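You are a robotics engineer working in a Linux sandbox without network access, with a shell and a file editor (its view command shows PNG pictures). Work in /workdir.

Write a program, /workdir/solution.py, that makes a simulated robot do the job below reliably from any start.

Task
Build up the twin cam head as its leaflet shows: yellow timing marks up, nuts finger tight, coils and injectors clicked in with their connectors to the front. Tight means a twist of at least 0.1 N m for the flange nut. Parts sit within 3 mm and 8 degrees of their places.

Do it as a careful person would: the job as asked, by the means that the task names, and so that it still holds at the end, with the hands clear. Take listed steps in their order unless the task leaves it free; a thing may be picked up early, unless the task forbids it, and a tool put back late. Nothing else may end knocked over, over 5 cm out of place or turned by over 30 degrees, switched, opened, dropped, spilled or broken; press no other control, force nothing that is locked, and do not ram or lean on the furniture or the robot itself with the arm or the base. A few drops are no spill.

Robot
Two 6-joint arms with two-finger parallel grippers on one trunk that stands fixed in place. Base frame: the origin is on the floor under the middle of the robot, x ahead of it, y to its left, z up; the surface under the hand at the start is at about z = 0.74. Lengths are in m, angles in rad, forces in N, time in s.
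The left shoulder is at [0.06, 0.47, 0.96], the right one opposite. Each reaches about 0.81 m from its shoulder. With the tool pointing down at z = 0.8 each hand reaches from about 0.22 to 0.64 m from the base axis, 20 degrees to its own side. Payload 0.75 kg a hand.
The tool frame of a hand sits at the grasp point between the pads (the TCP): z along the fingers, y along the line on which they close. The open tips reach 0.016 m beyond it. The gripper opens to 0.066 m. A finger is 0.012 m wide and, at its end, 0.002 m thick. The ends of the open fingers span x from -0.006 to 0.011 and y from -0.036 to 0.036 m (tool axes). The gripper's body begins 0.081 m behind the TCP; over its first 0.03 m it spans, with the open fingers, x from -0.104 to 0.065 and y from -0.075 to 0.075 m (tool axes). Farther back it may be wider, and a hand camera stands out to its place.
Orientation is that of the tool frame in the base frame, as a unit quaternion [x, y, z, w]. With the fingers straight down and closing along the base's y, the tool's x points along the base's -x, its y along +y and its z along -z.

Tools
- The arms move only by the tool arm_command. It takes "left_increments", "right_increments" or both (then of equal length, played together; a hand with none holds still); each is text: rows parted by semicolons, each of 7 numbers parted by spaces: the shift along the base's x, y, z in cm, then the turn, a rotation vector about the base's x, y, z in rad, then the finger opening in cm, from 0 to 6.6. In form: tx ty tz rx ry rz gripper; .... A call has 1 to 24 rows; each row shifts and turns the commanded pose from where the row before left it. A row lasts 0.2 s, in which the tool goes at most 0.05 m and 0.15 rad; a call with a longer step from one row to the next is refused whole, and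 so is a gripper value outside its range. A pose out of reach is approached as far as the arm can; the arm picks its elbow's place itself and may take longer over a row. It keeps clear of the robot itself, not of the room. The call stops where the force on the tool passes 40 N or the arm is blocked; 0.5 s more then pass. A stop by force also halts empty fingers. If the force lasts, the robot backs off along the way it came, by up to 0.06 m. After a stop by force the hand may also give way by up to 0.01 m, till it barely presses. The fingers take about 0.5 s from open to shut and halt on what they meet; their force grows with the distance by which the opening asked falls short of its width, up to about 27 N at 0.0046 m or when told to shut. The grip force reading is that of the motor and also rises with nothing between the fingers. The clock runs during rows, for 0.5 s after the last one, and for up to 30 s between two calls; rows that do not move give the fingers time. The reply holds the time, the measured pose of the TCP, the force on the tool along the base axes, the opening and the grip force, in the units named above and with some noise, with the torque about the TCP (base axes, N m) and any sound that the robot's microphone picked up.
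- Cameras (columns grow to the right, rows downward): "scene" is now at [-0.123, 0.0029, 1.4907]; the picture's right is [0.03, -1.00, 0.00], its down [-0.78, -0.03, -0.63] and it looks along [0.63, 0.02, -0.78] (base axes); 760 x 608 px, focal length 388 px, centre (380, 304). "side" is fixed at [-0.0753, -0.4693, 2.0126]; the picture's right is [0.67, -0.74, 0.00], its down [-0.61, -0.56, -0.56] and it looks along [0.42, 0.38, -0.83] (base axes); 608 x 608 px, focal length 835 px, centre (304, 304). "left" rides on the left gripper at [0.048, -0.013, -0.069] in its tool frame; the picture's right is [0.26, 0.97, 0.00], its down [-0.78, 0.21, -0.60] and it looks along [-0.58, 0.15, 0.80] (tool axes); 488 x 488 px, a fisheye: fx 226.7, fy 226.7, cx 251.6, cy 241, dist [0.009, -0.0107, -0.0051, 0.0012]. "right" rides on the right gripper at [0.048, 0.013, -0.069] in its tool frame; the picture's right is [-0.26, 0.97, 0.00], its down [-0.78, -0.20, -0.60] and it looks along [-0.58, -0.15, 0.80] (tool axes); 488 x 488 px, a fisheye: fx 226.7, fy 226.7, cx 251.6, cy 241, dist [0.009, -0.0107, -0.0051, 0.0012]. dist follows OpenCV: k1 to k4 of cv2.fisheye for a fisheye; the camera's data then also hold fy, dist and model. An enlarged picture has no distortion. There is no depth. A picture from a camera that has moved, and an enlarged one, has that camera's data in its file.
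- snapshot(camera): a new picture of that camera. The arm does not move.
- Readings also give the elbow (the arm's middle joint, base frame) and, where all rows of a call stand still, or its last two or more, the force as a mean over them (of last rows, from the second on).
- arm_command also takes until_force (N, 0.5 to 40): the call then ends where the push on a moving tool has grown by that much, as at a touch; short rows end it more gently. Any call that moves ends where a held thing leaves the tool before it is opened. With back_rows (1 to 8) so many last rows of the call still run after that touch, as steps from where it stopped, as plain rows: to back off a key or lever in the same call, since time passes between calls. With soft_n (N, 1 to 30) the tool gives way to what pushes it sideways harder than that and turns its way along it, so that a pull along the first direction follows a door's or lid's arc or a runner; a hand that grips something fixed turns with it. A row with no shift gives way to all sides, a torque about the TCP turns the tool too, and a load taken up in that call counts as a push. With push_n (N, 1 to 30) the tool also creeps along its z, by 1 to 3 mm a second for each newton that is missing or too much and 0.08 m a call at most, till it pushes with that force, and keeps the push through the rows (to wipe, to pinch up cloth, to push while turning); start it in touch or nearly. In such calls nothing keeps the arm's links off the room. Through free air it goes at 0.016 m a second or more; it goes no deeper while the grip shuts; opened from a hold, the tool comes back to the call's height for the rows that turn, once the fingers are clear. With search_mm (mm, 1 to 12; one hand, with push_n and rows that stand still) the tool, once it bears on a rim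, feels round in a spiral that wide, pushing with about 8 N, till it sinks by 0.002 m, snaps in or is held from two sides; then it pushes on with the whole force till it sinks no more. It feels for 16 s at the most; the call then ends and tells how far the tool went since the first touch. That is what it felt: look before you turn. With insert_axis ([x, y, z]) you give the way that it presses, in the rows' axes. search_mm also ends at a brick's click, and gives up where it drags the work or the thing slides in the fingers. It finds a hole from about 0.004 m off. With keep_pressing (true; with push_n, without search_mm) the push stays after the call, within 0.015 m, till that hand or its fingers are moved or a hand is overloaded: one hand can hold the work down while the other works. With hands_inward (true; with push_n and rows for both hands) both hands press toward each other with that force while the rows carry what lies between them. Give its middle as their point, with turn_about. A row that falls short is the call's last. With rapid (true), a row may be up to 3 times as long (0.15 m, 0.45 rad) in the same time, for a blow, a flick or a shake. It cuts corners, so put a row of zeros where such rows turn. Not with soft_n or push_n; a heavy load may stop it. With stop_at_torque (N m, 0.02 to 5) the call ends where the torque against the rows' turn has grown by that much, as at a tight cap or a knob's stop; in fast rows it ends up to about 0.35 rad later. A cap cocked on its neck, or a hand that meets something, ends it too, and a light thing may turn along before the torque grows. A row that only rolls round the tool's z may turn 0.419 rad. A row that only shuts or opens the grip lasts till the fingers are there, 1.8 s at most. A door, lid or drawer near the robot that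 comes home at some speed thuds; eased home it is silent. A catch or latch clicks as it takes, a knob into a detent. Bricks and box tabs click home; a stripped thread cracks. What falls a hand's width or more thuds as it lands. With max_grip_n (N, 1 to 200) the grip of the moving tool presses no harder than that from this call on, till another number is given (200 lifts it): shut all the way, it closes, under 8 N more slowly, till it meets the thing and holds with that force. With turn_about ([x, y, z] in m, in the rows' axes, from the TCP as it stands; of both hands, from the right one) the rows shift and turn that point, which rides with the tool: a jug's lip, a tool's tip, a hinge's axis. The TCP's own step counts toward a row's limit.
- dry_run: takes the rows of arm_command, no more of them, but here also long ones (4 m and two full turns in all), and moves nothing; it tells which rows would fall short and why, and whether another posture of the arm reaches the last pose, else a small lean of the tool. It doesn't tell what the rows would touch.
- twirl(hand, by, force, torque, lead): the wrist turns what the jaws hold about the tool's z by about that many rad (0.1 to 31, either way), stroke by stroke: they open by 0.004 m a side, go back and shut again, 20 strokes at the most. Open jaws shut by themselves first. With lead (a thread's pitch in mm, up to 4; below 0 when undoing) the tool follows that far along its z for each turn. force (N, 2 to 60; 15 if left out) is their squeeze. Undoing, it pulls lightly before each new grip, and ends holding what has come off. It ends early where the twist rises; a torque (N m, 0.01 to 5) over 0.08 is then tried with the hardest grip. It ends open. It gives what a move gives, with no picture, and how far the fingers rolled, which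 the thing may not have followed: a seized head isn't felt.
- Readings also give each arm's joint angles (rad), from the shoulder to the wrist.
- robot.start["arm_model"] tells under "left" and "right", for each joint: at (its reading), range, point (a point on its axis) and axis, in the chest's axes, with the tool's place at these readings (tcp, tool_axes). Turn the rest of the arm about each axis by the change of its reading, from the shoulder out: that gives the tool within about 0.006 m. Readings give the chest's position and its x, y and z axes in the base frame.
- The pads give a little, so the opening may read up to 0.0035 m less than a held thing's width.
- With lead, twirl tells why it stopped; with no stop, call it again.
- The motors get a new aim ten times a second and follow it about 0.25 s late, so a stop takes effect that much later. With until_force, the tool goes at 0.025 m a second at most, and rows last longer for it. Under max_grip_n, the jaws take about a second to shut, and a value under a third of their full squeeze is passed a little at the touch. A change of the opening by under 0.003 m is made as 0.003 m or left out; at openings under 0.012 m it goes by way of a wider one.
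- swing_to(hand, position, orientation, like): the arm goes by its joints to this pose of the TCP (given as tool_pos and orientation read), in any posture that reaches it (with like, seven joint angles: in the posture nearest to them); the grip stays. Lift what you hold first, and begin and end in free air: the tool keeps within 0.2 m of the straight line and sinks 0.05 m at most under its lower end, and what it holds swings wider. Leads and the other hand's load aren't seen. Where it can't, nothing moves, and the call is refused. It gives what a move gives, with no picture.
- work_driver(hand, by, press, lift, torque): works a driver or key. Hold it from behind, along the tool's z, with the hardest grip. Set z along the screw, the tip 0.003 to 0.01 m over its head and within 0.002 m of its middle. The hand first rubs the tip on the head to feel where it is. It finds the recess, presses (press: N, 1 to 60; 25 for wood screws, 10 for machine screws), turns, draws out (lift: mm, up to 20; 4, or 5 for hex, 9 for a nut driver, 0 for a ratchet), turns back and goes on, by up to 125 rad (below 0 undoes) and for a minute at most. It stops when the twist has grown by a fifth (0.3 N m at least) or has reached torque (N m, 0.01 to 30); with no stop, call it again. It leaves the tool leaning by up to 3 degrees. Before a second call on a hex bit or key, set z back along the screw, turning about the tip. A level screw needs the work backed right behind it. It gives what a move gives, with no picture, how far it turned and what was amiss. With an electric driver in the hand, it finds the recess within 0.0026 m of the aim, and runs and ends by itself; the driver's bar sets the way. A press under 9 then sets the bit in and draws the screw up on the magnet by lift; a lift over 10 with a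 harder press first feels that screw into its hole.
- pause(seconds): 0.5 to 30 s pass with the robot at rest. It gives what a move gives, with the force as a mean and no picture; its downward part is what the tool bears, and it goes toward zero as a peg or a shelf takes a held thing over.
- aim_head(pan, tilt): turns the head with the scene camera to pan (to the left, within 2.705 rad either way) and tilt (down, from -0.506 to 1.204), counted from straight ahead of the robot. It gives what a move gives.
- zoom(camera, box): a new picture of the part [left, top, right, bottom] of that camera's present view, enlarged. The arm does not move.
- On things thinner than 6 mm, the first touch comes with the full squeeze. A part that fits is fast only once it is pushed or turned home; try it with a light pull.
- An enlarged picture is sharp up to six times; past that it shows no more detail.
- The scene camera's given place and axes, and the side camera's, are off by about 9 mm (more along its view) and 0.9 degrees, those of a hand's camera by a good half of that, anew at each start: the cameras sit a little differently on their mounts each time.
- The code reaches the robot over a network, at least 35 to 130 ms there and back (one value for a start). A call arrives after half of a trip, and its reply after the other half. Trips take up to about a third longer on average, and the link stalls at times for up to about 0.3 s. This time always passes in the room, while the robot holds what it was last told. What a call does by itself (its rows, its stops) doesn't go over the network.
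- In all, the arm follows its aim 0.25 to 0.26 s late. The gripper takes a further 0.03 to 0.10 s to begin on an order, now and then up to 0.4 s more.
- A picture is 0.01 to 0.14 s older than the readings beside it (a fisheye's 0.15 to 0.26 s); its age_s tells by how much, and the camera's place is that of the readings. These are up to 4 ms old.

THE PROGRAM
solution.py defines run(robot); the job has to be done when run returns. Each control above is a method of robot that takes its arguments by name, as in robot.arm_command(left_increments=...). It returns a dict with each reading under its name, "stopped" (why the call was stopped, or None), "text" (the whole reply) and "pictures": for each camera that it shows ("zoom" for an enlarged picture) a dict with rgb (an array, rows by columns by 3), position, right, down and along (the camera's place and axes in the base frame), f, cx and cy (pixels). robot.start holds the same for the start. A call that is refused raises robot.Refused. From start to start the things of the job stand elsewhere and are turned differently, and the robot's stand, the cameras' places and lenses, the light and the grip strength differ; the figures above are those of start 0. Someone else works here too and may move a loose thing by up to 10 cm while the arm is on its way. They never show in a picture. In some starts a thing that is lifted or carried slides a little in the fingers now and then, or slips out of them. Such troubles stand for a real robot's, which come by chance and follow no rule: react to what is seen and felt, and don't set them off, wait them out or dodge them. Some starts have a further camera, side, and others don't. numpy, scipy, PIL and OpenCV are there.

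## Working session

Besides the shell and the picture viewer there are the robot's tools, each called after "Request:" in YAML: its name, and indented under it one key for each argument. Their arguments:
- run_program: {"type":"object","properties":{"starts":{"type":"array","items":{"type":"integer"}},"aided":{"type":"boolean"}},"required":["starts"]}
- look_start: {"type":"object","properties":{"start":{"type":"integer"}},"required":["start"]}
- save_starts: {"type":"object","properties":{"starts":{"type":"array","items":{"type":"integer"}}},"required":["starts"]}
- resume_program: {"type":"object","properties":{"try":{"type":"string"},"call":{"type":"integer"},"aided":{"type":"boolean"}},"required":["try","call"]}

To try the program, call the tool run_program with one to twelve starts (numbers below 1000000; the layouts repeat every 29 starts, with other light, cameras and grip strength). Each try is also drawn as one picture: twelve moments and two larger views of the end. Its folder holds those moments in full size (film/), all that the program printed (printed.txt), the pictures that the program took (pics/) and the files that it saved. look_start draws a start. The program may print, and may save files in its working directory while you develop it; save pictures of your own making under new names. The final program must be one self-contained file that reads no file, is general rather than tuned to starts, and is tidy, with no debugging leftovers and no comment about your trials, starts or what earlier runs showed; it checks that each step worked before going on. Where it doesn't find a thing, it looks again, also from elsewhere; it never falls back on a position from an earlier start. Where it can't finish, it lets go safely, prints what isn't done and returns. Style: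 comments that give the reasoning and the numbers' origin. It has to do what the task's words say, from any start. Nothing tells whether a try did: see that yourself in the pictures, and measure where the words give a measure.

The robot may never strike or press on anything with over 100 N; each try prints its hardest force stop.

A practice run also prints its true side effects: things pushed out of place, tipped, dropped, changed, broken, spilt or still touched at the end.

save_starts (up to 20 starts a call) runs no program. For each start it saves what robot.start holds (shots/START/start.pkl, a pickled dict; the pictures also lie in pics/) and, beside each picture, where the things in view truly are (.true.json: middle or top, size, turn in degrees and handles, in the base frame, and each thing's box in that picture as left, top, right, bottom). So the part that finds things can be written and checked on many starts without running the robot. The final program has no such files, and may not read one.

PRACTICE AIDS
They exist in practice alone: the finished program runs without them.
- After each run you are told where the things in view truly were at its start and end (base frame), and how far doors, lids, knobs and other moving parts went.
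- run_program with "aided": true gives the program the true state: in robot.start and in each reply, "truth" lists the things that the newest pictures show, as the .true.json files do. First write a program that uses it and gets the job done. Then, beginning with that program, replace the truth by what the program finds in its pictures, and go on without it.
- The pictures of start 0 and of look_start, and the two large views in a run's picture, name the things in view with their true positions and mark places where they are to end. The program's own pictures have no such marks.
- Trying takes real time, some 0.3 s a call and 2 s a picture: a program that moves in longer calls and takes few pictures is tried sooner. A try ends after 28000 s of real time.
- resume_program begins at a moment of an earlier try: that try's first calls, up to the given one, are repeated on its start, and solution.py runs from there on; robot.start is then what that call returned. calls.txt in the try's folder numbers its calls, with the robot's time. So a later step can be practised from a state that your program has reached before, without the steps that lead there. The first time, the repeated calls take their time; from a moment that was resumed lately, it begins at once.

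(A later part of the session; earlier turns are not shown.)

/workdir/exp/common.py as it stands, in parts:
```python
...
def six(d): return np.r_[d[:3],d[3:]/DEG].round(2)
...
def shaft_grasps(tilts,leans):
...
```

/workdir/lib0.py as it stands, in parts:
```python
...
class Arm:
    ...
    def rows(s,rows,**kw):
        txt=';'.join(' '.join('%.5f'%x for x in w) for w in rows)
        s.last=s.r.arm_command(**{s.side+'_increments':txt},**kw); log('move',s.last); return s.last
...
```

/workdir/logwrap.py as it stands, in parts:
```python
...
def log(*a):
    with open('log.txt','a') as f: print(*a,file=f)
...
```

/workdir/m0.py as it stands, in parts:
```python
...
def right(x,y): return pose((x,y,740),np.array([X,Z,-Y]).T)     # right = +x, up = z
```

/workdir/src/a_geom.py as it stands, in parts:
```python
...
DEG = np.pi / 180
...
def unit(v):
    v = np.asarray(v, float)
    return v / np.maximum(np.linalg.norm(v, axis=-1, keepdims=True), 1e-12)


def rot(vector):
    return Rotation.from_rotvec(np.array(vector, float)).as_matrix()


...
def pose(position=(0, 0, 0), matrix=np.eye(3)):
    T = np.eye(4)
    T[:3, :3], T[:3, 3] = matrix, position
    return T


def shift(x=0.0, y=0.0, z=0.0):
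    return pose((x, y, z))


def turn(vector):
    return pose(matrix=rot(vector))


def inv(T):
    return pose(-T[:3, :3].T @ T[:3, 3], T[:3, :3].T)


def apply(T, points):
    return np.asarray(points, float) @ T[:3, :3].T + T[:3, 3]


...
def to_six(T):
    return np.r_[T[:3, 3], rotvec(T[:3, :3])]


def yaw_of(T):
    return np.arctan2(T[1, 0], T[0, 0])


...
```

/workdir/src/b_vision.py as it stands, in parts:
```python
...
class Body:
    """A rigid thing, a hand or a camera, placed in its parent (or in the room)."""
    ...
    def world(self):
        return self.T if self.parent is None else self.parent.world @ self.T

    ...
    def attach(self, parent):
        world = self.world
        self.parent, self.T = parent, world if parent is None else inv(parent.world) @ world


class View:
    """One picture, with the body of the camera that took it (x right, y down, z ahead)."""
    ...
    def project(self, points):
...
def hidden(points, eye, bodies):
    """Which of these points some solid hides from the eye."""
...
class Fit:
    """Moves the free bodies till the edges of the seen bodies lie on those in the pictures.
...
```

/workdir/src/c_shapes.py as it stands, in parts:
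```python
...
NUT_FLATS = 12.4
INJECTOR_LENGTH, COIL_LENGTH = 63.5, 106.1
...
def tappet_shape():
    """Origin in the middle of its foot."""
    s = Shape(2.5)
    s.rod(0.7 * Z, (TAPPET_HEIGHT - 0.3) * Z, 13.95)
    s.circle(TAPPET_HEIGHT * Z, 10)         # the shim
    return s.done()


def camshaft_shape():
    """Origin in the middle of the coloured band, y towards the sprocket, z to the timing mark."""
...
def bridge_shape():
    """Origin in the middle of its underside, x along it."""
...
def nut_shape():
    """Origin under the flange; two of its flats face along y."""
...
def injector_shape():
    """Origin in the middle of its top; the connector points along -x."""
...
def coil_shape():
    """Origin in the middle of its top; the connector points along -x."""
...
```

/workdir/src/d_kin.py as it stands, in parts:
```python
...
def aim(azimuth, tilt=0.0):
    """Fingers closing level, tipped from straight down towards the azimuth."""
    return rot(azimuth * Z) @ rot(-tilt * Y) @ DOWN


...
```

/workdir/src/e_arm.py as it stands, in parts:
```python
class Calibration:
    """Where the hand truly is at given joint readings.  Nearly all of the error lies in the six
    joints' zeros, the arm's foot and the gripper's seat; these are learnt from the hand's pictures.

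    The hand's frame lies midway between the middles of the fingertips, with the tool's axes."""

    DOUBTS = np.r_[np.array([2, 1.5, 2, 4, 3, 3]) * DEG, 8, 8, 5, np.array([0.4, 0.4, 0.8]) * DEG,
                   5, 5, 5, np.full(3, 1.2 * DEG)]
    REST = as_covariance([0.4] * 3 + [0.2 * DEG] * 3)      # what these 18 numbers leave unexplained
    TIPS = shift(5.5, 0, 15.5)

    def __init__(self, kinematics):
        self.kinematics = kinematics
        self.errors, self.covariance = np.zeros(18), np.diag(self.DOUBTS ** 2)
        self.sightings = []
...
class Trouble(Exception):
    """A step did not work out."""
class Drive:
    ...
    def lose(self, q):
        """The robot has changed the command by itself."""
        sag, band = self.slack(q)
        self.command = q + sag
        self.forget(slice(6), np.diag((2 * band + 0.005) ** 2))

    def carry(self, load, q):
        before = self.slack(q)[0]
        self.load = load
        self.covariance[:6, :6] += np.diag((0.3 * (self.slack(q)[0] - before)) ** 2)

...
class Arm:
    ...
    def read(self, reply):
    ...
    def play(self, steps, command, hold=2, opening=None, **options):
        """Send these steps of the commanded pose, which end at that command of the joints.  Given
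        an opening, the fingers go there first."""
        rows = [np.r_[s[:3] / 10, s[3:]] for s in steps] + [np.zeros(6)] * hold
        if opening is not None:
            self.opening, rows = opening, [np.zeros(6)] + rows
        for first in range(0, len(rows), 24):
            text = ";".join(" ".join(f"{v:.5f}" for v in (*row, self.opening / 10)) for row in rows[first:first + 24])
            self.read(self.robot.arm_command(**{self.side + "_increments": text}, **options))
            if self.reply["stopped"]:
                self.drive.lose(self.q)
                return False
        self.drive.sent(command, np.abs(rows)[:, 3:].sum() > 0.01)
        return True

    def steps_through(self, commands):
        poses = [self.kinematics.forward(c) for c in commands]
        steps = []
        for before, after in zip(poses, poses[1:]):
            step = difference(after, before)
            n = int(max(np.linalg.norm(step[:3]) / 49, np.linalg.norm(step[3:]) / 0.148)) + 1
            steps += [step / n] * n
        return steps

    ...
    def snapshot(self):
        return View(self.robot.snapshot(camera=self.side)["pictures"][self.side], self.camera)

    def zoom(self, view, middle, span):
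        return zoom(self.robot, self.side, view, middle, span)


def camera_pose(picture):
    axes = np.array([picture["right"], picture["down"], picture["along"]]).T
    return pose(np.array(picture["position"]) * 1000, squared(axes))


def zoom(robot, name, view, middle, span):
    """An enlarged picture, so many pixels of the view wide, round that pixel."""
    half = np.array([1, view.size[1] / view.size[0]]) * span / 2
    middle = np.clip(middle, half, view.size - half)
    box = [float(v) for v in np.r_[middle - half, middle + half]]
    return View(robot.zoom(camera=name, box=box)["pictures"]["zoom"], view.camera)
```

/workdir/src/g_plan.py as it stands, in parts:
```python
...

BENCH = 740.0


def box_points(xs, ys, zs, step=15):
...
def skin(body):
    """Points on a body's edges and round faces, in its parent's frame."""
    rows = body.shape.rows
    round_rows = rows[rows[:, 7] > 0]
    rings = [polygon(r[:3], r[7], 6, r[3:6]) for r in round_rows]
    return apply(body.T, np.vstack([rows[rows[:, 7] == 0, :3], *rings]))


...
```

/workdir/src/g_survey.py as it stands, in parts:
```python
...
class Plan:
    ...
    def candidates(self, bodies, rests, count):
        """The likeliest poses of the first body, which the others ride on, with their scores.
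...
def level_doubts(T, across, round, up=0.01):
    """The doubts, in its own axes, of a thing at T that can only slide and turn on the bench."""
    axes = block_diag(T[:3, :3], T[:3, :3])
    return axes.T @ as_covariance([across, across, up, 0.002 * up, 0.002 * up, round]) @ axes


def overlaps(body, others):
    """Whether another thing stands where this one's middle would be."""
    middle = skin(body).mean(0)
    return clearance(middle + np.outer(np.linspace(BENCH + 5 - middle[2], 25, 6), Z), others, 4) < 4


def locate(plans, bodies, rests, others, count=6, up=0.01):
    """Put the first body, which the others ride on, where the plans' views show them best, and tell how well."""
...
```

```bash
cd /workdir && mkdir -p old && cp -r src old/src_039 && python3 - <<'E'
p='/workdir/src/g_survey.py'; s=open(p).read()
s=s[:s.index("def overlaps(body")]
s+='''def locate(plans, bodies, rests, others, count=5, up=0.01):
    """Put the first body, which the others ride on, where the plans' views show them best, and tell how
    well.  Places inside or behind the other things, or out of the hands' reach, are passed over."""
    first, views = bodies[0], [plan.view for plan in plans]
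    tried, best = [], (0.0, first.T)
    for score, first.T in sorted((c for plan in plans for c in plan.candidates(bodies, rests, 40)), key=lambda c: -c[0]):
        middle = skin(first).mean(0)
        if (middle[0] < FARTHEST and all(np.linalg.norm(middle - p) > 6 for p in tried)
                and not hidden(middle[None], views[0].camera.world[:3, 3], others)[0]):
            tried.append(middle)
            quality = Fit(views, bodies, {first: level_doubts(first.T, 3, 0.1, up)}, others, (4, 2.5, 1.5, 1, 1)).quality()
            log('   candidate', first.name, '%.2f %.2f' % (score, quality), first.T[:3, 3].round(), round(yaw_of(first.T) / DEG))
            best = max(best, (quality, first.T), key=lambda b: b[0])
            if len(tried) == count:
                break
    quality, first.T = best
    return quality


class Scene:
    """The head's camera.  Its given place is some mm and a degree off, till the kit has put that right."""

    DOUBTS = [9, 9, 12] + [0.9 * DEG] * 3

    def __init__(self, robot, pan, tilt):
        self.robot = robot
        robot.aim_head(pan=pan, tilt=tilt)
        picture = robot.snapshot(camera="scene")["pictures"]["scene"]
        self.given = camera_pose(picture)
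        self.camera = Body("scene camera", self.given)
        self.wide = View(picture, self.camera)

    def view(self, middle, reach):
        """An enlarged picture that reaches so far to either side of that point."""
        middle = np.array(middle, float)
        ends = self.wide.project(middle + np.outer((-reach, reach), Y))
        return zoom(self.robot, "scene", self.wide, self.wide.project(middle), np.clip(np.ptp(ends[:, 0]), 110, 600))

    def tiles(self):
        """Three pictures of all the bench that the hands reach, with the points that they are centred on."""
        return [(self.view((520, y, BENCH + 30), 300), (520, y)) for y in (380, 0, -380)]

    def level(self, views, fixtures, bodies):
        """Correct the camera, and the fixtures with it, so that these stand flat on the bench."""
        for fixture in fixtures:
            flat = pose((*fixture.T[:2, 3], BENCH), rot(yaw_of(fixture.T) * Z))
            if len(fixtures) == 1:
                self.camera.T = flat @ inv(fixture.T) @ self.camera.T
            fixture.T = flat
        free = {self.camera: self.DOUBTS} | dict.fromkeys(fixtures, [30, 30, 0, 0, 0, 0.1])
        return Fit(views, bodies, free, doubts=(7, 5, 3, 2, 1.5, 1, 1), ties={self.camera: self.given}).quality()
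'''
open(p,'w').write(s)
p='/workdir/src/g_plan.py'; s=open(p).read()
s=s.replace('''BENCH = 740.0
''','''BENCH = 740.0
FARTHEST = 740.0    # the hands reach nothing on the bench beyond this x
''')
s=s.replace('''    """Points on a body's edges and round faces, in its parent's frame."""''','''    """Points on a body's edges and round faces, in its parent's frame."""''')
open(p,'w').write(s)

p='/workdir/src/e_arm.py'; s=open(p).read()
s=s.replace("8, 8, 5, np.array([0.4, 0.4, 0.8]) * DEG","13, 13, 5, np.array([0.4, 0.4, 1.2]) * DEG")
s=s.replace('''            if self.reply["stopped"]:
                self.drive.lose(self.q)
                return False
''','''            if self.held and self.width < self.held.width - 4.5:
                self.lost()
            if self.reply["stopped"]:
                log('   STOPPED', self.reply["stopped"], self.force)
                self.drive.lose(self.q)
                return False
''')
s=s.replace('''    def steps_through(self''','''    def lost(self):
        part, self.held = self.held, None
        part.attach(None)
        log('   LOST', part.name, six(to_six(part.T)), self.reply["stopped"], self.reply.get("heard"), 't', self.reply['t'])
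        self.drive.carry(0.0, self.q)
        self.drive.lose(self.q)
        raise Trouble(f"the {part.name} slipped out of the fingers")

    def steps_through(self''')
open(p,'w').write(s)
E
cat > src/h_parts.py <<'E'


# ---------------------------------------------------------------- the loose parts

def hold(point, tilt, azimuth=0.0):
    """The hand's pose with the lowest spot of its pads at that point."""
    return pose(point, aim(azimuth * DEG, tilt * DEG)) @ shift(x=-4 * np.clip(tilt / 25, -1, 1))


def spins(count):
    return [turn(2 * np.pi * k / count * Z) for k in range(count)]


class Part(Body):
    """A loose thing, with the grasps (poses of the hand in its frame) to fetch it and to fit it."""

    turns = spins(1)        # those that leave it looking the same
    weight = 0.0            # in N, where the joints feel it
    rest = np.eye(4)        # how it stands on the bench
    stage_yaw = 0.0         # how it is put down for the left hand
    lying = (2, 2, 0.3, 0.003, 0.003, 0.05)        # doubts about its pose before it is picked up
    gripped = (1, 0.5, 1, 0.02, 0.04, 0.03)        # and in the fingers
    plain = 0.6             # the least share of its edges that shows when it is there

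    def __init__(self, T=np.eye(4), parent=None):
        super().__init__(self.name, T, self.shape, parent)
        points = self.shape.rows[:, :3]
        self.middle = (points.min(0) + points.max(0)) / 2
        self.reach = np.linalg.norm(points - self.middle, axis=1).max()

    @property
    def centre(self):
        return apply(self.world, self.middle)


class Tappet(Part):
    name, shape, turns, width, opening = "tappet", tappet_shape(), spins(24), 27.9, 38
    lying, gripped, plain = (1.5, 1.5, 0.3, 0.005, 0.005, 0.001), (1, 1, 1, 0.04, 0.04, 0.001), 0.55
    fetch = [hold((0, 0, 12), tilt) for tilt in (0, 10, 20, 30)]
    fit = [hold((0, 0, 14), tilt) for tilt in range(10, 46, 5)]


def shaft_grasp(tilt, lean):
    """Across the coloured band, the fingers tipped round the shaft and leaning along it."""
    along = unit((np.tan(tilt * DEG), np.tan(lean * DEG), -1))
    closing = unit(np.cross(along, Y)) * (1 if lean >= 0 else -1)
    return pose((0, 2, 0), np.c_[np.cross(closing, along), closing, along]) @ shift(z=7)


class Camshaft(Part):
    name, shape, width, opening, weight = "camshaft", camshaft_shape(), 21.0, 34, 6.0
    rest = shift(z=20.3) @ turn(4 * DEG * X)        # on its sprocket and its last cam
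    lying, gripped, plain = (2, 2, 1, 0.01, 0.08, 0.02), (1, 1, 1, 0.04, 0.04, 0.02), 0.55
    fetch = [shaft_grasp(tilt, lean) for tilt in (46, 41, 36) for lean in (0, 5, 10)]
    fit = [shaft_grasp(tilt, -lean - 1e-6) for tilt in (40, 36, 32, 28) for lean in (0, 5, 10)]


class Bridge(Part):
    name, shape, turns, width, opening, weight = "bridge", bridge_shape(), spins(2), 18.0, 32, 1.0
    stage_yaw = -30 * DEG
    lying, gripped, plain = (2.5, 2.5, 0.5, 0.003, 0.003, 0.03), (1, 0.5, 1, 0.02, 0.04, 0.015), 0.7
    fetch = [hold((x, 0, 6), tilt) for x in (0, 20, -20) for tilt in (0, 10, 20, 30)]
    fit = [hold((x, 0, 8), tilt) for x in (0, -10, -20) for tilt in range(10, 47, 6)]


def nut_grasp(tilt):
    return hold((tilt / 28, 0, 4.5), tilt)


class Nut(Part):
    name, shape, turns, width, opening = "nut", nut_shape(), spins(6), NUT_FLATS, 26
    stage_yaw = -60 * DEG
    lying, gripped = (2, 2, 0.3, 0.003, 0.003, 0.1), (1, 0.5, 1, 0.02, 0.03, 0.03)
    fetch = [hold((0, 0, 3.5), tilt) for tilt in (0, 10, 20, 30)]


class Injector(Part):
    name, shape, width, opening = "injector", injector_shape(), 17.4, 31
    lying, gripped = (1.5, 1.5, 1, 0.02, 0.02, 0.05), (1, 0.5, 1, 0.03, 0.03, 0.03)
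    length, depth = INJECTOR_LENGTH, 16.0       # how deep its tip goes in
    fit = [hold((0, 0, -27), tilt) for tilt in range(25, 51, 5)]       # steeper, the camera misses its tip


class Coil(Part):
    name, shape, width, opening = "coil", coil_shape(), 29.5, 43
    lying, gripped = Injector.lying, Injector.gripped
    length, depth = COIL_LENGTH, 59.5
    fit = [hold((0, 0, -14), tilt) for tilt in range(25, 51, 5)]
E
python3 - <<'E'
import sys; sys.path.insert(0,'/workdir')
import os; os.chdir('/workdir')
os.rename('src/h_cell.py','src/i_cell.py')
from dev import *
exec(open('exp/common.py').read())
exec(open('src/h_parts.py').read())
for a,b in zip(shaft_grasps((46,41,36),(0,5,10)),Camshaft.fetch): print(np.abs(a-b).max().round(3),end=' ')
for a,b in zip(shaft_grasps((40,36,32,28),(0,-5,-10)),Camshaft.fit): print(np.abs(a-b).max().round(3),end=' ')
print(Camshaft.fetch[1], Camshaft.fit[1])
E
```

```text
2.0 1.996 1.985 2.0 1.996 1.983 2.0 1.995 1.98 2.0 1.996 1.982 2.0 1.995 1.98 2.0 1.995 1.978 2.0 1.994 1.976 [[-0.04  0.69  0.72  5.03]
 [ 1.    0.    0.06  2.42]
 [ 0.04  0.72 -0.69 -4.85]
 [ 0.    0.    0.    1.  ]] [[-0.04 -0.77  0.64  4.49]
 [-1.    0.   -0.07  1.53]
 [ 0.05 -0.64 -0.76 -5.35]
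 [ 0.    0.    0.    1.  ]]
```

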